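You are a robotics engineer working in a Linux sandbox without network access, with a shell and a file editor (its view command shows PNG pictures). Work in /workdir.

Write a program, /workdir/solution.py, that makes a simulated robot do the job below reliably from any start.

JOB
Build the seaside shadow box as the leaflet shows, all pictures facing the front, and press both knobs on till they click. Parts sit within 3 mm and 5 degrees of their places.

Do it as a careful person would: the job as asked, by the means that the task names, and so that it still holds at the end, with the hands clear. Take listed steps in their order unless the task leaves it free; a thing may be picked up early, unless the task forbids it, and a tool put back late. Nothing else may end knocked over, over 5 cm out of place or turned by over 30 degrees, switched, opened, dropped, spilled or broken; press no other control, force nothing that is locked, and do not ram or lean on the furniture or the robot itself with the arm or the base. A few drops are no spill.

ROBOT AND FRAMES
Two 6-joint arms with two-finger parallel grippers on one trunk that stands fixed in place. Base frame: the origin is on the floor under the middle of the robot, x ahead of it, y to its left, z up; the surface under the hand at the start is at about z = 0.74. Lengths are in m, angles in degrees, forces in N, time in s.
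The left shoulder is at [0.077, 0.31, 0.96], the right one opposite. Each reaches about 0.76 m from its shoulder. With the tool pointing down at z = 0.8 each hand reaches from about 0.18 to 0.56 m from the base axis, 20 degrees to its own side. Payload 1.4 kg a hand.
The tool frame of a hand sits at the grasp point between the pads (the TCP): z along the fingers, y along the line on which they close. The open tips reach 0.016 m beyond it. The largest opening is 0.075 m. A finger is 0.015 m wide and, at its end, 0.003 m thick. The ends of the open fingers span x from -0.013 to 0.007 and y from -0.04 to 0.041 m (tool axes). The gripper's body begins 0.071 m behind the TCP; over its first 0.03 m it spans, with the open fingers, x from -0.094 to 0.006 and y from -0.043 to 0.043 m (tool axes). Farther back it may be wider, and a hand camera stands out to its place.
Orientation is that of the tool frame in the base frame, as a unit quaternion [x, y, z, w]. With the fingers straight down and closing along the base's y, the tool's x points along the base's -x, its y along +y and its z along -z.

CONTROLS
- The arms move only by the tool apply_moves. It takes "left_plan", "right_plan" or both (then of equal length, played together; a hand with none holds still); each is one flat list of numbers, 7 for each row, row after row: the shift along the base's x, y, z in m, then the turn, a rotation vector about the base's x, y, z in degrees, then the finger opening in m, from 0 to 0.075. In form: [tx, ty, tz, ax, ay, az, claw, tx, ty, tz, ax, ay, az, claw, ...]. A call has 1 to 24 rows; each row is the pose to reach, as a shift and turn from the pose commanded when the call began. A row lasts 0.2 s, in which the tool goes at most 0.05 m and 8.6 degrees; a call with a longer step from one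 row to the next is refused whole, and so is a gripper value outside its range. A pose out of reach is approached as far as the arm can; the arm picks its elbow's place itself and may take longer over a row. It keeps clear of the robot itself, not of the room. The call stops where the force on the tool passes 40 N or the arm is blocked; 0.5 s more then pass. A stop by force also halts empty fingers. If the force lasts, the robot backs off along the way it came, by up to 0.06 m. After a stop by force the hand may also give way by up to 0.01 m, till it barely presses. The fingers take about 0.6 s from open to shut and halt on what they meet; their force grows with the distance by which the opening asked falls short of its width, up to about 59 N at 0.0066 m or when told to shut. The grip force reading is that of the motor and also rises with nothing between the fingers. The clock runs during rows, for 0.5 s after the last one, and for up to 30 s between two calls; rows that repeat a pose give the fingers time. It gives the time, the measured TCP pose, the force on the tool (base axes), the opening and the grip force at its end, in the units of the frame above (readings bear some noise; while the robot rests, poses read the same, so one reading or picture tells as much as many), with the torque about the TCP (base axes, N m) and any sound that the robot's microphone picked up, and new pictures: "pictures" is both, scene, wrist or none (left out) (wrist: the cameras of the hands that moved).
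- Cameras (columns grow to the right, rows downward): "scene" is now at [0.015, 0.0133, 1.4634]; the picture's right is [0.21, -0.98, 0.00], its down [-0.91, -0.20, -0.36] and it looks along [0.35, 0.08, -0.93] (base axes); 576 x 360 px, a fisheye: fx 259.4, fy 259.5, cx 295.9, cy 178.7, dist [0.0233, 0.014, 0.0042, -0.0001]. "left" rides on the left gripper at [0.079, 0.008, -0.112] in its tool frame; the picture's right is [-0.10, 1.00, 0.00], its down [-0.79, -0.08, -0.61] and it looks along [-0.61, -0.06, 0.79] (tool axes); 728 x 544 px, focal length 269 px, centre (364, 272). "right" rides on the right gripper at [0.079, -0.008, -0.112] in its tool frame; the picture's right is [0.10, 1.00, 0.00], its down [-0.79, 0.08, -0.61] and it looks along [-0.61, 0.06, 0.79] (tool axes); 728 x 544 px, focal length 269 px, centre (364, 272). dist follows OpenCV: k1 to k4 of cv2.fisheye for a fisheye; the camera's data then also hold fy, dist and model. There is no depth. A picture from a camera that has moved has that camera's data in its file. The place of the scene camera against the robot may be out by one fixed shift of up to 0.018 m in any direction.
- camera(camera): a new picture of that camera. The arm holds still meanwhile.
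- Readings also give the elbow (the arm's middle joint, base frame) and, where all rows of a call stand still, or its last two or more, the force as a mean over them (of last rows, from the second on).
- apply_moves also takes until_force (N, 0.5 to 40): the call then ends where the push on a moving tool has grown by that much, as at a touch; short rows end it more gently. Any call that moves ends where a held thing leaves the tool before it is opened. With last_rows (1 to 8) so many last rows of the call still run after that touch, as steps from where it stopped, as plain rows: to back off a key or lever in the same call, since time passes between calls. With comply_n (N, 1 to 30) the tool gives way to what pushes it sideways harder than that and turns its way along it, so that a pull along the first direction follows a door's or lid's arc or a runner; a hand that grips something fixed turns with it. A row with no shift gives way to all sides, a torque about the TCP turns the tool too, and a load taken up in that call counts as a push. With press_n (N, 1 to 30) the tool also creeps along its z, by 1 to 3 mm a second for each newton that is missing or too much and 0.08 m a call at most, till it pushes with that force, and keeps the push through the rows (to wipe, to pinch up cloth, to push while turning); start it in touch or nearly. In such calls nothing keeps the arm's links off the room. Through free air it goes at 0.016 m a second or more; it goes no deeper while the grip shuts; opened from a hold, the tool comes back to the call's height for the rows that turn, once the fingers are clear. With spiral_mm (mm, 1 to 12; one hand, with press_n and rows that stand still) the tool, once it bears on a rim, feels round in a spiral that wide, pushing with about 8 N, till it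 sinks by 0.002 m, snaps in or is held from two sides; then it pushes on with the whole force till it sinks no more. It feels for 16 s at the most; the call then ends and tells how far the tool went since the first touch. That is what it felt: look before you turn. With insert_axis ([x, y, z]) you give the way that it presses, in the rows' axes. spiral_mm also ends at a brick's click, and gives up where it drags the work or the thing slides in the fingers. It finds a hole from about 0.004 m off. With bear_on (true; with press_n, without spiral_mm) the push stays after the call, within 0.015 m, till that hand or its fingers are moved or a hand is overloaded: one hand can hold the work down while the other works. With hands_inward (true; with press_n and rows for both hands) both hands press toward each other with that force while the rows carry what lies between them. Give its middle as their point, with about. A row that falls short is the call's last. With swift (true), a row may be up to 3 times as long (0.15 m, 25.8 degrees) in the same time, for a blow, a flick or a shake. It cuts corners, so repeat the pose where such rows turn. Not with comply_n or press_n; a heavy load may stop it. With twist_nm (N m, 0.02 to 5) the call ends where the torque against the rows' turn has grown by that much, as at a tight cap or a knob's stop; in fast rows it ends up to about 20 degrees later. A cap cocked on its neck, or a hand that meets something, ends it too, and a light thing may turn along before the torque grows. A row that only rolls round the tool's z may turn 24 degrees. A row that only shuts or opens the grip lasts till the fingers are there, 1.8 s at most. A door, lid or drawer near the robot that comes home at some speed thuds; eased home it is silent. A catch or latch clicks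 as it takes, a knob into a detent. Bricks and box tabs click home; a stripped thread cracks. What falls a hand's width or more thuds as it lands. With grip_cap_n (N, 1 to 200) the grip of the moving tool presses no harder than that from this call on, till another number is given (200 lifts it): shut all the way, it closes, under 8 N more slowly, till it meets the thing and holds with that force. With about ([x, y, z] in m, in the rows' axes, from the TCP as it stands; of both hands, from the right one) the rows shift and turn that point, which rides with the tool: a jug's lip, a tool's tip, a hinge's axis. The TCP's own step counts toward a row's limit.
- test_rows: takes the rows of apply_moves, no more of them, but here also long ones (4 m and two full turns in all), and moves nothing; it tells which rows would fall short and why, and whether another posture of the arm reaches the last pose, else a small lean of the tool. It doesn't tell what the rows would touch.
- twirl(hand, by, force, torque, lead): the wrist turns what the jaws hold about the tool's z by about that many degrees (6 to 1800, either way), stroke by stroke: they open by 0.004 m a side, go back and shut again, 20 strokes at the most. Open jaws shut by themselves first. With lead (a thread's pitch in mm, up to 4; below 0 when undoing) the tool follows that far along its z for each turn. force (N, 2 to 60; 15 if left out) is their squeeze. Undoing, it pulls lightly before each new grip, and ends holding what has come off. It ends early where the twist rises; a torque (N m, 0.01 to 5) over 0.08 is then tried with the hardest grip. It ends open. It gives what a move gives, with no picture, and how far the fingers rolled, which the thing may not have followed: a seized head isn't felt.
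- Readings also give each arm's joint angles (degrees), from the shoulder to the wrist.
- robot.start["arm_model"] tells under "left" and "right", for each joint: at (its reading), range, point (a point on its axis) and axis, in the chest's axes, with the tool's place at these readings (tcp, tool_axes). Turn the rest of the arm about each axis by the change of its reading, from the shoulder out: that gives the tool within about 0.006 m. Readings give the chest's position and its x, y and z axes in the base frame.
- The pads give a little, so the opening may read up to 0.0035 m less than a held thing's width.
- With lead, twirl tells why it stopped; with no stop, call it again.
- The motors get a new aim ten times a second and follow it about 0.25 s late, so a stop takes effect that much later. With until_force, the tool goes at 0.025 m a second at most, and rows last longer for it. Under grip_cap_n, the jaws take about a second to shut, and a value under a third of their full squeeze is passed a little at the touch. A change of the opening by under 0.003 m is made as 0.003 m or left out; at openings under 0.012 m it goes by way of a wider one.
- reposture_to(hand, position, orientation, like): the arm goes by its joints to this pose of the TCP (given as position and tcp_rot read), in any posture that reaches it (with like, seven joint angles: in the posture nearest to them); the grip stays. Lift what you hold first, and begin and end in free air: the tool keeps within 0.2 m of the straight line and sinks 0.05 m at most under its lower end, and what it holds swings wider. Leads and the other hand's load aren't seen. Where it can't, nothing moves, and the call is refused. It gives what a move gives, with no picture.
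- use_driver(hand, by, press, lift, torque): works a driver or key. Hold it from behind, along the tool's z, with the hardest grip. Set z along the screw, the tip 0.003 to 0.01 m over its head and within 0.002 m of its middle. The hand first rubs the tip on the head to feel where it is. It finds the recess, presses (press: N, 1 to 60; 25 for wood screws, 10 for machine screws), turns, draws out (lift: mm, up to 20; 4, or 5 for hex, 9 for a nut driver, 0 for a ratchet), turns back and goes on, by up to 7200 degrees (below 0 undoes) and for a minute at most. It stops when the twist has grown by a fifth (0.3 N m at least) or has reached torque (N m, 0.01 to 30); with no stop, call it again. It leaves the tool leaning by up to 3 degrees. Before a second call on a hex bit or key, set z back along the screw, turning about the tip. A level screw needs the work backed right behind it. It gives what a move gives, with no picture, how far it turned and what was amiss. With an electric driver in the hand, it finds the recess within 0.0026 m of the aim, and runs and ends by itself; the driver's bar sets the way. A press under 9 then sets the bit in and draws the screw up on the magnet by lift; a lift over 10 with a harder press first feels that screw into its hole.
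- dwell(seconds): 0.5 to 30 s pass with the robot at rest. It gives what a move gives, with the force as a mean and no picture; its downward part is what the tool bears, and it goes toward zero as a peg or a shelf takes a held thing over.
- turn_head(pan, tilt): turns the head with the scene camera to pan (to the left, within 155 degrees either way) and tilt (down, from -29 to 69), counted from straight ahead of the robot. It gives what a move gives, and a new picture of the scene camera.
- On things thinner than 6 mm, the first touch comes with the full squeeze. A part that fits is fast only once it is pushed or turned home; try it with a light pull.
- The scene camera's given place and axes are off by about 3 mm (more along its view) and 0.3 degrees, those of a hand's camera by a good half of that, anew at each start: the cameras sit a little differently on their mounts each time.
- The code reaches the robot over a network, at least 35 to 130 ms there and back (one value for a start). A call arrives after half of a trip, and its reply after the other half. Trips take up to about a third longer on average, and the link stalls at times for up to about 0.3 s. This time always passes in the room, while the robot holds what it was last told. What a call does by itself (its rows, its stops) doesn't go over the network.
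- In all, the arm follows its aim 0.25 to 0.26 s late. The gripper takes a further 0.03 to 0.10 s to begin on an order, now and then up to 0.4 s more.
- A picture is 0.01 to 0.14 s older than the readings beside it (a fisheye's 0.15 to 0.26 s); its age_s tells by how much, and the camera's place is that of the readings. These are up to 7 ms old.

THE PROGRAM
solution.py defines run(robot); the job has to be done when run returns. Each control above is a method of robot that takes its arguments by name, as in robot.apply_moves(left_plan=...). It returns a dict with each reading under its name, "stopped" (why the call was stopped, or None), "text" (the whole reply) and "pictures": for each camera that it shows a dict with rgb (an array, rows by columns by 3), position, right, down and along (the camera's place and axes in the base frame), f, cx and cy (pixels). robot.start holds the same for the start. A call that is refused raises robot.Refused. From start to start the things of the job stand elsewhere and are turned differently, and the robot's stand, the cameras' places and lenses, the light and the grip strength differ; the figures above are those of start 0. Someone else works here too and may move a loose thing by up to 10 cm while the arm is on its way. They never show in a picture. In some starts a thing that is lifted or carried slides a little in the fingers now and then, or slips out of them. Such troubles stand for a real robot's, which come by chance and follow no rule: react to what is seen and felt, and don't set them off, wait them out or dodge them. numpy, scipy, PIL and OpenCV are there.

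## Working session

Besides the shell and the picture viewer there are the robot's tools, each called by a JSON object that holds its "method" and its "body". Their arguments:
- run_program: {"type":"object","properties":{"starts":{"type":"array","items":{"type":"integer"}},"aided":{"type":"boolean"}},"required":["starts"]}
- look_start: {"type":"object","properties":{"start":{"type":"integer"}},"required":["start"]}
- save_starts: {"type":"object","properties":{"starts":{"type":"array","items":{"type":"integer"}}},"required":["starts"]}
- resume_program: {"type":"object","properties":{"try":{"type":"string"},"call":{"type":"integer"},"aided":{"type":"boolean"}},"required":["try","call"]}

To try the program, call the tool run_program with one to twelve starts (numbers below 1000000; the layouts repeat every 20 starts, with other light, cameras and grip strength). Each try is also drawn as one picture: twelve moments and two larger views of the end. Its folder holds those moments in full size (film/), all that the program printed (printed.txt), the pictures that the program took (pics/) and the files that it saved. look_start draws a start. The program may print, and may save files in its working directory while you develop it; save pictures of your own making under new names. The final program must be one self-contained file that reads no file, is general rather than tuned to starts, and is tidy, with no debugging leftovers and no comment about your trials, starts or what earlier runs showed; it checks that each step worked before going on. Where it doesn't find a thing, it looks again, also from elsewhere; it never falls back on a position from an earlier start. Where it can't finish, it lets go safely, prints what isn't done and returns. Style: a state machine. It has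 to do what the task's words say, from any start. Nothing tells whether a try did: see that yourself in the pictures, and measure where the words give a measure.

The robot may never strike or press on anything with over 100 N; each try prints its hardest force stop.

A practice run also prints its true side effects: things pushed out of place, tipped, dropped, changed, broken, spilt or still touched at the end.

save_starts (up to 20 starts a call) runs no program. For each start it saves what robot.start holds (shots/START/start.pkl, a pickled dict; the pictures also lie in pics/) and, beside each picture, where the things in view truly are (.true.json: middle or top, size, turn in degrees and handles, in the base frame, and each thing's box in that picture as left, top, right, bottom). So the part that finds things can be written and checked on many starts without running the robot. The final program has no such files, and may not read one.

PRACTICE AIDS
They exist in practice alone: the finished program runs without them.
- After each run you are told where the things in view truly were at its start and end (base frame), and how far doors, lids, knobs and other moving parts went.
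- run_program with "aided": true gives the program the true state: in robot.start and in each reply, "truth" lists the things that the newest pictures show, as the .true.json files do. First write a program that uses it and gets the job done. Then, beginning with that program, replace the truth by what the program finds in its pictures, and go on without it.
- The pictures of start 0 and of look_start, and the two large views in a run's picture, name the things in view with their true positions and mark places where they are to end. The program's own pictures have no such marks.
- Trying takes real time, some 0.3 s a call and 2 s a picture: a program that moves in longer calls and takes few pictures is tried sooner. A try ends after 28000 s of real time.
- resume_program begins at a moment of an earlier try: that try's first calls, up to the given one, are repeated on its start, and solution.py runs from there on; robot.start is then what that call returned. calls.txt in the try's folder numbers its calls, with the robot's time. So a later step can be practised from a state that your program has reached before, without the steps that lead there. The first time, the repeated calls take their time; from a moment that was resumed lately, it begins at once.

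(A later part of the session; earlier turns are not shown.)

```bash
cd /workdir && cat src/75_crew.py src/72_fitting.py
```

```text
# ---------------------------------------------------------------------------
# Both arms together: looking at things, getting to them, taking hold of them
# ---------------------------------------------------------------------------
class Crew:
    """The arms, the cameras, and what is believed of the things on the table."""

    def __init__(self, robot):
        self.robot, self.belief = robot, Belief()
        self.arms = {side: Arm(robot, self.belief, side) for side in ("left", "right")}
        self.head = self.belief.add(Thing("head camera", None, None, np.eye(4)), sigmas(10, 0.3))
        self.kit = Kit(self.belief)
        self.plan = Planner(self.kit, self.arms)

    def other(self, arm):
        return self.plan.other(arm)

    def load(self, arm):
        return next((part for part in self.kit.parts if part.parent is arm.tool), None)

    def held(self):
        """The part that is in either hand, if any."""
        return next(filter(None, map(self.load, self.arms.values())), None)

    def free_first(self, arms):
        return sorted(arms, key=lambda arm: self.load(arm) is not None)

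    def screens(self):
        return [item for arm in self.arms.values() for item in arm.items() + arm.links()] + [TRUNK]

    def snap(self, arm):
        """A new view from a hand's camera, taken at rest and together with the readings of both arms."""
        reply = arm.send([], pictures="wrist")
        self.other(arm).note(reply)
        return View(self.belief, hand_picture(reply["pictures"][arm.side]), arm.camera, self.screens)

    def overview(self, pan, tilt):
        """A new view from the scene camera."""
        picture, place = overhead_picture(self.robot.turn_head(pan=pan, tilt=tilt)["pictures"]["scene"])
        self.belief.put(self.head, None, place, sigmas(10, 0.3))
        return View(self.belief, picture, self.head)

    def views(self):
        """Views of the whole table: from the head at several gazes, then from each free hand."""
        for gaze in ((0, 58), (15, 62), (-15, 62), (0, 48)):
            yield self.overview(*gaze)
        for arm in self.arms.values():
            for y in (0.3, 0.05):
                if not self.load(arm) and self.visit(arm, self.plan.overlooks(arm, (0.4, y * arm.outward, TABLE_Z))):
                    yield self.snap(arm)
            self.park(arm)

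    def study(self, view, anchor, without=None):
        """Fits the belief to the things that stand on the table, the anchor first. Gives each one's Match.

        While their board's place is in doubt the striped panels are left out, as they also fit one stripe off.
        """
        things, unused = self.kit.things(), [without, self.kit.leaflet, self.kit.pane, self.held()]
        if anchor is self.kit.boards["left"] and view.doubt(anchor) > 3.5:
            unused += self.kit.striped
        aside = [thing for thing in things if thing in unused]
        return view.study([anchor] + [thing for thing in things if thing not in (anchor, *aside)], aside)

    def locate(self, view, anchor, without=None):
        """Studies a hand camera's view. Gives a merit: 0 if the anchor is not in it, over 1 if all matches well.

        If things match poorly, the hand may be farther off than was thought, or the anchor may have been moved.
        """
        before = self.belief.state()
        best = 0, before
        for attempt in range(3):
            self.belief.restore(before)
            if attempt == 1:
                self.belief.loosen(view.camera.parent, sigmas(5, 1.5))
            if attempt == 2 and not self.kit.seek(view, anchor, anchor.pose()[:3, 3], 0.12):
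                break
            matches = self.study(view, anchor, without)
            match = witnessed(matches, anchor)
            merit = match.seen * (match.share + overall(matches) - 0.1 * attempt)
            best = max(best, (merit, self.belief.state()), key=by_first)
            if match.clear and overall(matches) >= 0.5:
                break
        self.belief.restore(best[1])
        return best[0]

    def look(self, arm, anchor, without=None):
        """A studied view from a hand's camera, and whether the anchor is in it.

        A picture that surprises may show the arm or a thing still on its way, so it is taken again.
        """
        before, expected = self.belief.state(), inverse(arm.pose()) @ anchor.pose()
        view = self.snap(arm)
        merit = self.locate(view, anchor, without)
        if merit < 0.95 or not within(inverse(arm.pose()) @ anchor.pose(), expected, 0.01, 3):
            self.belief.restore(before)
            view = self.snap(arm)
            merit = self.locate(view, anchor, without)
        return view, merit > 0

    def spot(self, view, part):
        """Fits one part to a view, and gives its Match. A loose part is searched for if it has been moved."""
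        others = [thing for thing in self.kit.things() if thing is not part]
        if part.parent is None and part.upright:
            self.belief.loosen(part, sigmas(0.3, 0.3))
            return view.study([part], others)[part]
        if part.parent is None:
            self.belief.loosen(part, flat(1.5, 0.1 if part in self.kit.knobs else 1))
            match = view.study([part], others, axis=np.array([0, 0, 1.0]))[part]
            if not match.clear and self.kit.seek(view, part, part.pose()[:3, 3], 0.12):
                match = view.study([part], others)[part]
            return match
        own = view.camera is self.arms[part.side].camera
        if part is self.kit.pane and own:
            return Match()
        if part is self.held() and part.upright:
            return view.study([part], others, 0)[part] if own else self.spot_held(view, part, others)
        match = view.study([part], others, None, (part.parent if part is self.held() else part).pose()[:3, 1])[part]
        if match.count and not match.clear and part in self.kit.cutouts and part.parent is self.kit.box:
            return self.fit_lean(view, part) or match
        return match

    def spot_held(self, view, plate, others):
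        """Fits a plate in the other hand to a view. If it matches poorly, it may have slid down between the pads.

        A view in which little of the plate shows is not used, as stray edges would fit it as well.
        """
        before, axis = self.belief.state(), plate.parent.pose()[:3, 1]
        best = 0, Match(), before
        for slide in (None, 0, 4 * MM, 8 * MM, 12 * MM):
            self.belief.restore(before)
            plate.local = plate.local @ shift(z=-(slide or 0))
            match = view.study([plate], others, None if slide is None else 0, axis)[plate]
            if match.count < (60 if slide else 35):
                break
            flush = abs(plate.local[1, 1]) > np.cos(np.radians(3.5))
            if match.seen and flush and (match.clear or not slide):
                best = max(best, (match.share - 0.1 * bool(slide), match, self.belief.state()), key=by_first)
            if best[0] > 0.72:
                break
        self.belief.restore(best[2])
        return best[1]

    def fit_lean(self, view, cutout):
        """Fits a cutout that may stand upright in its socket, lean on a wall of it, or be wedged in it.

        Gives its Match if that is a clear one.
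        """
        others = [thing for thing in self.kit.things() if thing is not cutout]
        before = self.belief.state()
        best = 0, None, before
        for angles in ((0, 2.5, -2.5, 5, -5), (8, -8, 11, -11, 14, -14)):
            for angle in angles * (best[0] == 0):
                self.belief.restore(before)
                self.belief.put(cutout, self.kit.box, cutout.seat @ turn("x", angle), IN_SLOT)
                self.belief.loosen(cutout, sigmas((0, 0.1, 0.2), 0) * max(abs(angle) - 5, 0))
                match = view.study([cutout], others, 0)[cutout]
                merit = match.share * match.clear - 0.03 * (angle != 0)
                best = max(best, (merit, match, self.belief.state()), key=by_first)
        self.belief.restore(best[2])
        return best[1]

    def sight(self, arm, thing):
        """Looks at a thing, or at what it stands in, and makes sure that it is there."""
        base = thing.parent or thing
        if base in self.kit.parts:
            view, _ = self.look(arm, self.kit.nearest(base.pose()[:3, 3]), base)
            match = self.spot(view, base)
            found = match.seen or (base.upright and not match.missing)
        else:
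            view, found = self.look(arm, base)
        if not found:
            raise Trouble(f"the {thing.name} is not in sight")
        return view

    def find_fingers(self, arm, view):
        """Fits the camera's place on the hand to the outline of the open fingers."""
        arm.tool.mesh = arm.fingers()
        close_up = View(self.belief, view.picture, arm.camera, lambda: arm.items()[2:])
        return close_up.study([arm.tool], self.kit.things(), doubt=3)[arm.tool].seen

    def face_off(self, giver, taker):
        """Each hand's camera looks at the other's fingers and at the plate between them."""
        for arm in (giver, taker):
            other, picture = self.other(arm), self.snap(arm).picture
            other.tool.mesh = other.fingers()
            view = View(self.belief, picture, arm.camera, lambda: arm.items() + other.items()[2:])
            shown = [other.tool, self.held()]
            view.study(shown, [thing for thing in self.kit.things() if thing not in shown])

    def reach(self, arm, goal, opening=None):
        """Takes a hand to a pose if there is a way that is clear of the room and of the other arm. Tells whether."""
        part, other = self.load(arm), self.other(arm)
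        if within(arm.pose(), goal, 0.001, 0.3) and opening in (None, arm.opening):
            return True
        probes = with_load(part, part.local) if part else hand_probes(max(arm.opening, opening or 0))
        company = other.balls(other.joints.angles)
        room = min(0.04, apart(arm.balls(arm.joints.angles), company) - 0.005)
        if apart(arm.balls(arm.solve(goal)[0]), company) > room:
            for path in itertools.islice(arm.routes(goal, self.plan.obstacles(arm, [part]), probes), 12):
                if all(apart(arm.balls(angles), company) > room for angles in path):
                    arm.drive(path, opening=opening, rest=2)
                    return True
        return False

    def visit(self, arm, goals):
        """Takes a hand to the first of some poses that it can reach. Tells whether there was one."""
        return any(self.reach(arm, goal) for goal in itertools.islice(goals, 6))

    def parked(self, arm):
        return gap(arm.pose(), arm.berth)[0] < 0.04

    def park(self, *arms):
        """Draws arms back beside their shoulders. An arm that bars the way is drawn back too."""
        for arm in self.free_first(arms) + self.free_first(self.arms.values()) * 2:
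            if not self.parked(arm) and not all(map(self.parked, arms)):
                self.reach(arm, arm.berth)
        if not all(map(self.parked, arms)):
            raise Trouble("there is no clear way back for the hands")

    def travel(self, arm, goal, opening=None):
        """Takes a hand to a pose; the other arm is parked if it is in the way."""
        if not self.reach(arm, goal, opening):
            self.park(self.other(arm))
            if not self.reach(arm, goal, opening):
                raise Trouble(f"there is no clear way for the {arm.side} hand")

    def creep(self, arm, step, enough):
        """Moves a hand straight up or down, as far as it reaches, till the clearance round it is enough."""
        part, height = self.load(arm), 0
        probes = with_load(part, part.local) if part else hand_probes(arm.opening)
        obstacles = self.plan.obstacles(arm, [part])
        while abs(height) < 0.3 and not enough(obstacles.clearance(shift(z=height) @ arm.pose(), probes)):
            if arm.solve(shift(z=height + step) @ arm.pose())[1] < 1:
                break
            height += step
        if height:
            arm.rise(height, pace=0.005)

    def back_off(self, arm):
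        if not self.parked(arm):
            self.creep(arm, 0.01, lambda clearance: clearance > 0.02)

    def let_go(self, arm):
        if arm.opening == 0:
            arm.jaws(arm.width + 0.012)
        if self.load(arm):
            self.load(arm).clasp = None
            self.belief.attach(self.load(arm), None)

    def take_hold(self, arm, thing, grip, way, thickness, opening):
        """Closes the hand on a thing at a grip in its frame. way leads from there to where the hand sets out.

        Gives False if that has to be planned anew.
        """
        aimed, back = thing.pose() @ grip, shift(*way)
        self.travel(arm, back @ aimed, opening)
        self.sight(arm, thing)
        above, play = back @ thing.pose() @ grip, opening - thickness
        if not within(thing.pose() @ grip, aimed, 0.012, 8) or arm.solve(above)[1] < 2:
            return False
        aimed = thing.pose() @ grip
        arm.settle(above, PINCH, sigmas((3, play / MM / 9, 6), 1.5), 4)
        if abs(arm.error(above, PINCH)[0][1]) > play / 4:
            return False
        arm.glide([shift(z=0.002) @ aimed], pace=0.006)
        if arm.error(aimed, PINCH)[0][2] < -0.011:
            arm.glide([back @ arm.pose()])
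            raise Trouble(f"the fingers have come down on something by the {thing.name}")
        self.sight(arm, thing)
        if not within(thing.pose() @ grip, aimed, 0.006, 6):
            arm.glide([back @ arm.pose()])
            return False
        for higher in (0, 2.5 * MM):
            arm.settle(shift(z=higher) @ thing.pose() @ grip, PINCH, sigmas((1.5, 0.7, 1.5), (1.0, 1.5, 0.7)), 6)
            arm.jaws(0.0)
            if arm.holds(thickness):
                return True
            closed = arm.width
            arm.jaws(opening)
            self.sight(arm, thing)
            if closed < thickness or not within(thing.pose() @ grip, aimed, 0.006, 6):
                break
        raise Trouble(f"the fingers closed to {closed / MM:.1f} mm on the {thing.name}")

    def take_in(self, arm, part, grip):
        """From now on the part rides on a hand, whose fingers have centred it as they closed."""
        part.side = arm.side
        self.belief.attach(part, arm.tool)
        self.loosen_in_hand(part, (0.3, 3, 0.3), (3, 0.5, 3))
        centred = sigmas(0.5, 3) if part.clasp else sigmas(0.15, (2, 0, 3) if part in self.kit.knobs else (1, 0, 0.2))
        self.belief.steer(part, inverse(grip), inverse(part.local) @ shift(*PINCH), slice(1, 6, 2), centred)

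    def loosen_in_hand(self, part, mm, degrees):
        """The held part may have slid in the fingers by so much, along and about the tool's axes."""
        self.belief.loosen(part, sigmas(mm, degrees), inverse(part.local) @ shift(*PINCH))

    def post_watcher(self, fitting):
        """Brings the free hand's camera to where it sees the face of the held plate. Tells whether it does."""
        watcher = self.other(fitting.arm)
        posts = iter(self.plan.lookouts(watcher, fitting.arm, fitting.part, fitting.aim(0)))
        for _ in range(3):
            if self.visit(watcher, posts):
                view, found = self.look(watcher, fitting.base)
                if found and self.spot(view, fitting.part).seen:
                    return True
        return False

    def check(self, fitting, eyes):
        """Looks at a part and its base with the cameras of some arms. Gives the part's Match in each picture."""
        matches = []
        for arm in eyes:
            view, found = self.look(arm, fitting.base, fitting.part)
            if found:
                matches.append(self.spot(view, fitting.part))
        if not matches:
            raise Trouble(f"the {fitting.base.name} is not in sight")
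        return matches


# ---------------------------------------------------------------------------
# Lowering a held part into a slot or onto pins
# ---------------------------------------------------------------------------
class Fitting:
    """A held part's way down to a seat on a base. It meets the base at the height entry and starts at hover."""
    # Presses, each as newtons down and newtons of sway, for a part that is caught at the mouth or farther in.
    AT_MOUTH = ((2, 0.6), (2, 1.3), (3, 2.0), (4, 2.4))
    INSIDE = (None, (3, 0.0), (5, 1.0), (8, 1.5), (11, 1.5))
    MOUTH, GIVE = 4.5 * MM, 0.25 * MM

    def __init__(self, arm, part, base, seat, entry, hover):
        self.arm, self.part, self.base, self.seat, self.entry, self.hover = arm, part, base, seat, entry, hover

    def aim(self, height, offset=(0, 0)):
        """The tool's pose that holds the part that high above the seat, and so many mm beside it."""
        return shift(z=height) @ self.base.pose() @ self.seat @ at(*offset) @ inverse(self.part.local)

    def foot(self):
        return self.part.local[:3, 3]

    def errors(self):
        """How far each corner of the part's sole is from its place."""
        return apply(inverse(self.base.pose() @ self.seat) @ self.part.pose(), self.part.sole) - self.part.sole

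    def height(self):
        return self.errors()[:, 2].mean()

    def astray(self):
        return np.abs(self.errors()[:, :2]).max()

    def guided(self):
        """Whether a panel is so far down between the posts that it runs in their grooves."""
        return self.entry > 0.05 and self.height() < self.entry - 0.03

    def engaged(self):
        """Whether the part is well down in its slot or on its pins, and not beside them."""
        errors = self.errors()
        beside = self.astray() > 3.5 * MM or (self.part.upright and abs(errors[:, 1].mean()) > 2 * MM)
        return self.guided() or (errors[:, 2].max() < self.entry - self.MOUTH and not beside)

    def seated(self):
        return self.engaged() and self.height() < self.part.short

    def approach(self):
        """Brings the part to just above the mouth, from below or from above."""
        arm, near = self.arm, self.entry + 6 * MM
        if self.height() < near:
            arm.rise(near - self.errors()[:, 2].min(), pace=0.005)
        else:
            arm.settle(self.aim(self.hover), self.foot(), sigmas((2, 2, 6), 1.5), 3)
            if np.abs(arm.error(self.aim(self.hover), self.foot())[0][:3]).max() > 0.012:
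                raise Trouble(f"something is in the way of the {self.part.name}")
            arm.glide([self.aim(near)], pace=0.006)

    def enter(self, offset):
        """Lines the part up finely and sets it into the mouth."""
        self.arm.settle(self.aim(self.entry + 4 * MM, offset), self.foot(), self.part.tolerance, 6)
        self.arm.step_to(self.aim(self.entry - 3 * MM, offset), self.foot(), self.part.tolerance, free=False)

    def lower(self, offset):
        """Lowers the part step by step. Where it catches it is pressed, gently at first, and worked about."""
        lowest, stalls = self.height(), 0
        while lowest > 0.5 * MM and (self.guided() or self.astray() < 5 * MM):
            inside = lowest < self.entry - self.MOUTH
            presses = self.INSIDE[:2 if lowest < self.part.short + 0.5 * MM else None] if inside else self.AT_MOUTH
            if stalls >= len(presses):
                break
            if presses[stalls]:
                self.arm.push(self.aim(lowest, (0, 0) if inside else offset), self.foot(), *presses[stalls])
                reached = self.height() + self.GIVE * presses[stalls][0]
            else:
                goal = self.aim(lowest - (0.015 if lowest > 0.018 else 0.006))
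                self.arm.step_to(goal, self.foot(), self.part.tolerance * (1, 1, 0.4, 1, 1, 1), free=False)
                reached = self.height()
            lowest, stalls = (reached, 0) if reached < lowest - 1.5 * MM else (lowest, stalls + 1)
        self.arm.relax()

    def square(self):
        """Stands a seated plate upright in the play of its socket, by turning it about its foot."""
        beside = self.part.pose()[:3, 3] - (self.base.pose() @ self.seat)[:3, 3]
        self.arm.settle(shift(*beside) @ self.aim(0), self.foot(), sigmas(3, (0.5, 3, 3)), 3, free=False)

    def cage(self, upright):
        """Lets a standing plate come to rest between barely open fingers. upright is the tool's pose on the base."""
        self.arm.jaws(self.part.thickness + 2.5 * MM)
        self.arm.settle(self.base.pose() @ upright, PINCH, sigmas((3, 0.5, 3), 1.5), 3)
        self.arm.jaws(self.arm.opening)
```

```bash
cd /workdir && cat src/40_parts.py
```

```text
# ---------------------------------------------------------------------------
# The kit. Every part has x to the right, y to the back and z up from its foot (mm).
# ---------------------------------------------------------------------------
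TABLE_Z = 0.74
BOARD_TOP, FLOOR_TOP, POST_TOP, PIN_TOP, LID_THICKNESS, SOCKET_DEPTH = 7.0, 12.0, 103.0, 118.5, 5.8, 8.6
PINS = (np.array([-80.5, -54.5]), np.array([80.5, 54.5]))

TABLE_COLOUR, SAND, SEA, BEECH = (200, 172, 130), (200, 182, 124), (72, 142, 190), (205, 172, 122)
WALNUT, WALNUT_TOP, PLYWOOD, SLATE = (128, 82, 54), (158, 110, 80), (165, 118, 88), (104, 108, 112)
WHITE, RED, YELLOW, GREEN = (235, 230, 222), (180, 42, 44), (220, 175, 45), (80, 150, 70)
PALE_BLUE, TEAL, NAVY, CHARCOAL, BIRCH = (170, 205, 225), (85, 165, 165), (35, 85, 150), (62, 62, 64), (205, 164, 110)


def rectangle(x0, x1, z0, z1):
    return [(x0, z0), (x1, z0), (x1, z1), (x0, z1)]


def stroke(a, b, width):
    a, b = np.array(a, float), np.array(b, float)
    side = np.array([b[1] - a[1], a[0] - b[0]]) * width / 2 / np.linalg.norm(b - a)
    return [a - side, b - side, b + side, a + side]


def plate(pieces, paint=(), edge=PLYWOOD, back=BIRCH):
    """A 4 mm plate from convex (outline, colour) pieces, with painted shapes on its front."""
    mesh = Mesh()
    for outline, colour in pieces:
        mesh.loft([(x, -2, z) for x, z in outline], [(x, 2, z) for x, z in outline], edge, (colour, back or colour))
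    for layer, (outline, colour) in enumerate(paint):
        for side in (-1, 1)[:1 if back else 2]:
            mesh.face([(x, side * (2.02 + 0.002 * layer), z) for x, z in outline], colour, (0, side, 0))
    return mesh


def tab(length, colour=PLYWOOD, height=9.5):
    return rectangle(-length / 2, length / 2, 0, height), colour


def breakers(length, count, top, drop, colour, foam, tab_length):
    width = length / count
    arc = [(width / 2 * s, top - drop * s * s) for s in np.linspace(1, -1, 7)]
    pieces, paint = [tab(tab_length)], []
    for middle in (np.arange(count) - (count - 1) / 2) * width:
        foot = [(middle - width / 2, 9.5), (middle + width / 2, 9.5)]
        pieces.append((foot + [(middle + x, z) for x, z in arc], foam))
        paint.append((foot + [(middle + x, z - 2.6) for x, z in arc], colour))
    return plate(pieces, paint)


def huts_mesh():
    pieces, paint = [tab(30)], []
    for x, colour in ((-20, RED), (0, YELLOW), (20, GREEN)):
        foot = [(x - 10, 9.5), (x + 10, 9.5)]
        pieces.append((foot + [(x + 10, 35.7), (x, 45), (x - 10, 35.7)], WHITE))
        paint += [(foot + [(x + 10, 33.2), (x, 42.3), (x - 10, 33.2)], colour),
                  (rectangle(x - 4.2, x + 4.2, 13.2, 32), WHITE), (disc(x, 37.8, 2.1, 8), WHITE)]
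    return plate(pieces, paint)


def boat_mesh():
    return plate([tab(18, (45, 110, 160), 21.5), ([(-15, 21.5), (15, 21.5), (22, 31.5), (-22, 31.5)], RED),
                  ([(-20.5, 31.5), (21, 31.5), (11, 47), (-10.6, 47)], WHITE),
                  ([(-10.6, 47), (11, 47), (1, 62), (-1, 62)], WHITE)],
                 [([(-17, 33.5), (-2, 33.5), (-2, 58)], YELLOW), (rectangle(-1, 1, 31.5, 62), WALNUT),
                  ([(-18.5, 27.2), (18.5, 27.2), (19.5, 29), (-19.5, 29)], WHITE)])


def pier_mesh():
    return plate([tab(38), (rectangle(-34, 34, 9.5, 44), (105, 165, 195)), (rectangle(-28, -2, 44, 54), WHITE),
                  ([(-30, 54), (0, 54), (-9, 61), (-21, 61)], GREEN)],
                 [(rectangle(-34, 34, 40, 44), WALNUT)]
                 + [(rectangle(x - 1.2, x + 1.2, 9.5, 40), WALNUT) for x in range(-30, 31, 10)]
                 + [(rectangle(x - 1.5, x + 1.5, 46, 52), (35, 55, 90)) for x in (-24, -18, -12, -6)])


def lighthouse_mesh():
    def band(z0, z1):
        a, b = (10.3 - (z - 25) * 4 / 45 for z in (z0, z1))
        return [(-a, z0), (a, z0), (b, z1), (-b, z1)]

    return plate([tab(22), ([(-18, 9.5), (18, 9.5), (16, 20), (11, 25), (-12, 25), (-17, 21)], (105, 95, 88)),
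                  (band(25, 70), RED), (rectangle(-8.3, 8.3, 70, 73), (35, 32, 30)),
                  (rectangle(-5, 5, 73, 79.7), YELLOW), ([(-6.8, 79.7), (6.8, 79.7), (0, 87)], RED)],
                 [(band(z0, z1), WHITE) for z0, z1 in ((25, 31.7), (39.5, 46.7), (54.5, 61.7))])


def wheel_mesh():
    cabins = disc(0, 58, 23.5, 12)
    return plate([tab(26), (disc(0, 58, 29, 24), PALE_BLUE),
                  ([(-19.7, 9.5), (19.7, 9.5), (10.5, 31.5), (-10.5, 31.5)], PALE_BLUE)],
                 [(stroke((0, 58), (x, 9.5), 2.5), (70, 82, 92)) for x in (-16, 16)]
                 + [(disc(x, z, 3.7, 10), (RED, YELLOW, (125, 75, 165))[k % 3]) for k, (x, z) in enumerate(cabins)]
                 + [(disc(0, 58, 3, 10), RED)])


def side_mesh():
    return plate([(rectangle(-50, 50, 0, 90), WHITE)],
                 [(rectangle(x, x + 8, 0, 90), TEAL) for x in range(-44, 44, 16)], WHITE, None)


def sky_mesh():
    return plate([(rectangle(-76, 76, 0, 90), (125, 180, 230))],
                 [(rectangle(-76, 76, 0, 30.5), (50, 115, 170)), (disc(15, 73, 9), (245, 210, 70))], BEECH)


def pane_mesh():
    """Only the border that is printed on both faces is drawn; through the glass it looks dark."""
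    border = [rectangle(-76, -66, 0, 90), rectangle(66, 76, 0, 90), rectangle(-66, 66, 83.2, 90),
              rectangle(-66, 66, 0, 4.6)]
    border += [[(66 * s, z), (62.8 * s, z), (66 * s, z + rise)]
               for s in (-1, 1) for z, rise in ((4.6, 3.2), (83.2, -3.2))]
    mesh = Mesh().fill([(-76, -2, 0), (76, 2, 90)])
    for outline, side in itertools.product(border, (-1, 1)):
        corners = [(x, 2 * side, z) for x, z in outline]
        mesh.face(corners, (215, 210, 208), (0, side, 0)).face(corners, (105, 110, 110), (0, -side, 0))
    return mesh


def add_socket(mesh, x, y, z, length, height, colour, floor, slot=4.7, wall=3.0, lead=1.0):
    def ring(grow, level):
        a, b = (length + slot - 4) / 2 + grow, slot / 2 + grow
        return np.array([(u, v, level) for u, v in rectangle(x - a, x + a, y - b, y + b)])

    rings = [ring(wall, z), ring(wall, z + height), ring(lead, z + height), ring(0, z + height - 1.5 * lead),
             ring(0, z + 0.05)]
    up = np.array([0, 0, 1])
    for k, outward in enumerate(np.array([(-1, 0, 0), (0, -1, 0), (1, 0, 0), (0, 1, 0)])):
        for a, b, facing, shade in zip(rings, rings[1:], (outward, up, up, -outward), (0.6, 1, 0.92, 0.42)):
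            mesh.face([a[k - 1], a[k], b[k], b[k - 1]], colour, facing, shade)
    mesh.face(rings[-1], floor, up, 0.7).fill(np.vstack(rings))


def post_mesh():
    """A corner post with its two grooves; its outer corner is at the origin."""
    mesh, neck = Mesh(), POST_TOP - 1.5
    pillars = ((-11.6, 0, -11.6, 0, (1, 0, 1, 0)), (-16, -7.9, -16, -7.9, (0, 1, 0, 1)),
               (-16, -11.6, -3.3, 0, (0, 0, 1, 0)), (-3.3, 0, -16, -11.6, (1, 0, 0, 0)))
    for x0, x1, y0, y1, grooved in pillars:
        low = rectangle(x0, x1, y0, y1)
        high = rectangle(*(np.array([x0, x1, y0, y1]) + 1.2 * np.array(grooved) * (1, -1, 1, -1)))
        for k, (outward, side) in enumerate((((-1, 0, 0), 0), ((0, -1, 0), 2), ((1, 0, 0), 1), ((0, 1, 0), 3))):
            a, b = low[k - 1], low[k]
            mesh.face([(*a, FLOOR_TOP), (*b, FLOOR_TOP), (*b, neck), (*a, neck)], WALNUT, outward,
                      0.25 if grooved[side] else None)
            mesh.face([(*a, neck), (*b, neck), (*high[k], POST_TOP), (*high[k - 1], POST_TOP)], WALNUT, outward)
        mesh.face([(*corner, POST_TOP) for corner in high], WALNUT_TOP, (0, 0, 1))
    return mesh.fill([(-16, -16, FLOOR_TOP), (0, 0, POST_TOP)])


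# For each cutout: its mesh, the length of its tab, its holder on the board, its socket in the box,
# the height to which the fingertips reach down, and where along it they may pinch.
CUTOUTS = {
    "surf": (breakers(128, 7, 25, 4.5, (165, 205, 200), WHITE, 60), 60, (-62, -105), (0, -36), 12.5, (-18, 0, 18)),
    "beach huts": (huts_mesh(), 30, (85, -105), (-36, -17), 27, (0,)),
    "boat": (boat_mesh(), 18, (85, -50), (38, -17), 32, (0,)),
    "wave": (breakers(132, 6, 36, 4.5, NAVY, (130, 170, 215), 76), 76, (-62, -50), (0, 1), 19, (-11, 0, 5, 11)),
    "pier": (pier_mesh(), 38, (-75, 10), (-32, 19), 37, (-12,)),
    "lighthouse": (lighthouse_mesh(), 22, (95, 10), (48, 21), 54, (0,)),
    "big wheel": (wheel_mesh(), 26, (15, 10), (4, 37), 60, (0,)),
}
# Where the fingers can span a plate that lies flat: the middle (x, z), the degrees from its height, and the width.
SPANS = {
    "surf": [(x, 12.5, 0, 25) for x in (-18.3, 18.3)] + [(x, 17.2, 0, 15.5) for x in (-54.9, 54.9)],
    "beach huts": [(0, 17, 90, 60), (0, 22.5, 0, 45), (0, 3, 90, 30)],
    "boat": [(0, 10, 90, 18), (0, 4, 90, 18)],
    "wave": [(x, 18, 0, 36) for x in (-33, -11, 11, 33)] + [(x, 22.7, 0, 26.5) for x in (-55, 55)],
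    "pier": [(10, 22, 0, 44), (28, 26.7, 0, 34.5), (0, 3, 90, 38), (0, 20, 90, 68)],
    "lighthouse": [(0, 36, 90, 18.6), (0, 14, 90, 35.5), (0, 3, 90, 22)],
    "big wheel": [(0, 58, angle, 58) for angle in (60, 90, 120)] + [(0, 3, 90, 26)],
}
SIDE_HOLDERS, SKY_HOLDER, PANE_HOLDER, RAILS = ((66, 85), (-66, 85)), (-30, 115), (-30, 60), (-108, 48)
HOLDER_DEPTH = 12.0


def box_mesh():
    mesh, post = Mesh().block((-88, 88), (-62, 62), (0, FLOOR_TOP), WALNUT, SAND), post_mesh()
    mesh.face([(x, -62.1, z) for x, z in rectangle(-28, 28, 1, 11)], (190, 145, 50), (0, -1, 0))
    for x, y in rectangle(-1, 1, -1, 1):
        mesh.add(post, pose((88 * x * MM, 62 * y * MM, 0), np.diag([x, y, 1.0])))
    for x, y in PINS:
        mesh.drum(x, y, (POST_TOP, PIN_TOP - 2), (3, 3), BEECH, False)
        mesh.drum(x, y, (PIN_TOP - 2, PIN_TOP), (3, 1.8), BEECH)
    for name, (_, length, _, (x, y), _, _) in CUTOUTS.items():
        add_socket(mesh, x, y, FLOOR_TOP, length, SOCKET_DEPTH,
                   (205, 185, 130) if name in ("surf", "beach huts") else SEA, (120, 105, 80))
    return mesh


def board_mesh(holders, rails=()):
    mesh = Mesh().block((-140, 140), (-140, 140), (0, BOARD_TOP), CHARCOAL, SLATE)
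    for (x, y), length, depth in holders:
        add_socket(mesh, x, y, BOARD_TOP, length, depth, BEECH, CHARCOAL)
    for x in rails:
        mesh.block((x - 4, x + 4), (-100, -20), (BOARD_TOP, 15.5), BEECH)
    return mesh


def lid_mesh():
    mesh, top = Mesh(), LID_THICKNESS
    for s in (-1, 1):
        mesh.block((-88, 88), (44 * s, 62 * s), (0, top), WALNUT, WALNUT_TOP)
        mesh.block((68 * s, 88 * s), (-44, 44), (0, top), WALNUT, WALNUT_TOP)
        mesh.block((70 * s, 83.3 * s), (-7, 7), (top, 17), WALNUT)
    for x, y in PINS:
        mesh.face([(*corner, top + 0.05) for corner in disc(x, y, 3.5)], (50, 34, 24), (0, 0, 1))
    return mesh.block((-83, 83), (-7, 7), (17, 27.3), WALNUT, WALNUT_TOP)


def knob_mesh():
    return Mesh().drum(0, 0, (0, 14.3), (9, 9), RED, False).drum(0, 0, (14.3, 17), (9, 6.6), (195, 52, 54))


def leaflet_mesh():
    """The leaflet on its easel, with its title and pictures as plain patches."""
    patches = [(rectangle(-182, -20, 272, 284), (130, 128, 126)), (rectangle(-143, -58, 18, 80), (140, 112, 95)),
               (rectangle(52, 148, 14, 80), (155, 118, 70))]
    patches += [(rectangle(x - 29, x + 29, z, z + 46), (178, 170, 160))
                for x in (-150, -50, 50, 150) for z in (102, 186)]
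    sheet = plate([(rectangle(-210, 210, 0, 297), WHITE)], patches, WHITE, WHITE)
    return Mesh().add(sheet, turn("x", -30) @ shift(y=2 * MM)).block((-210, 210), (6, 185), (0, 4), WHITE)


# ---------------------------------------------------------------------------
# The hand, in the tool frame (mm)
# ---------------------------------------------------------------------------
FINGER_TIP = 16 * MM
# Up the finger: height, far edge, thickness.
FINGER_PROFILE = np.array([(15.7, -3.8, 2.8), (9.2, -12, 3.9), (-0.8, -21.6, 5.5), (-12.8, -31.5, 7.9),
                           (-25.8, -44.5, 13.3), (-34, -55, 16.6), (-41, -67, 19.5), (-46.5, -80, 21.7),
                           (-50.5, -94, 23.4), (-61, -94, 26)])
MIRROR = pose(matrix=np.diag([1.0, -1.0, 1.0]))
DOWN = pose(matrix=np.diag([-1.0, 1.0, -1.0]))


def finger_rings(heights):
    rings = []
    for z in heights:
        far, thick = (np.interp(-z, -FINGER_PROFILE[:, 0], FINGER_PROFILE[:, k]) for k in (1, 2))
        inner = (15.7 - z) * 0.038
        rings.append([(far, inner, z), (6.6, inner, z), (6.6, thick, z), (far, 0.2 * inner + 0.8 * thick, z)])
    return np.array(rings)


def finger_mesh():
    mesh, rings = Mesh(), finger_rings(FINGER_PROFILE[:, 0])
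    for lower, upper in zip(rings, rings[1:]):
        mesh.loft(lower, upper, (50, 50, 52))
    mesh.shades = [1.0] * len(mesh.shades)
    return mesh


FINGER = finger_mesh()
CARRIAGE = Mesh().block((-94, 8), (-28, 29), (-72, -53), CHARCOAL)
PALM = (Mesh().block((-94, 7), (-50, 50), (-100, -62), CHARCOAL).drum(-44, 0, (-200, -100), (34, 34), CHARCOAL)
        .block((69, 89), (-16, 16), (-140, -124), CHARCOAL))


def hand_items(T, width):
    jaws = T @ shift(y=width / 2), T @ MIRROR @ shift(y=width / 2)
    return [(mesh, jaw) for mesh in (FINGER, CARRIAGE) for jaw in jaws] + [(PALM, T)]


def finger_probes():
    """Points on a finger's outer face, and closely along its far edge, which overhangs what is pinched."""
    rings = finger_rings(np.arange(15.7, -62, -7.0))
    edge = finger_rings(np.interp(np.linspace(0, 8, 21), range(10), FINGER_PROFILE[:, 0]))
    return np.vstack([rings[:, 2] + share * (rings[:, 3] - rings[:, 2]) for share in (0, 0.33, 0.67)]
                     + [edge[:, 0], edge[:, 3], (edge[:, 0] + edge[:, 3])[10:] / 2])


FINGER_PROBES = finger_probes()


def hand_probes(width):
    """Balls (x, y, z, radius in m) that outline the hand with its camera."""
    outer = FINGER_PROBES + (0, width / 2 / MM, 0)
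    fingers = np.c_[np.vstack([outer, outer * (1, -1, 1)]), np.zeros(2 * len(outer))]
    body = [(x, y, -74, 12) for x in np.linspace(-82, -5, 6) for y in np.linspace(-36, 36, 5)]
    wrist = [(-44, 0, -115, 40), (-44, 0, -165, 45), (20, 0, -122, 8), (45, 0, -120, 8), (82, 0, -117, 22)]
    return np.vstack([fingers, body, wrist]) * MM
```

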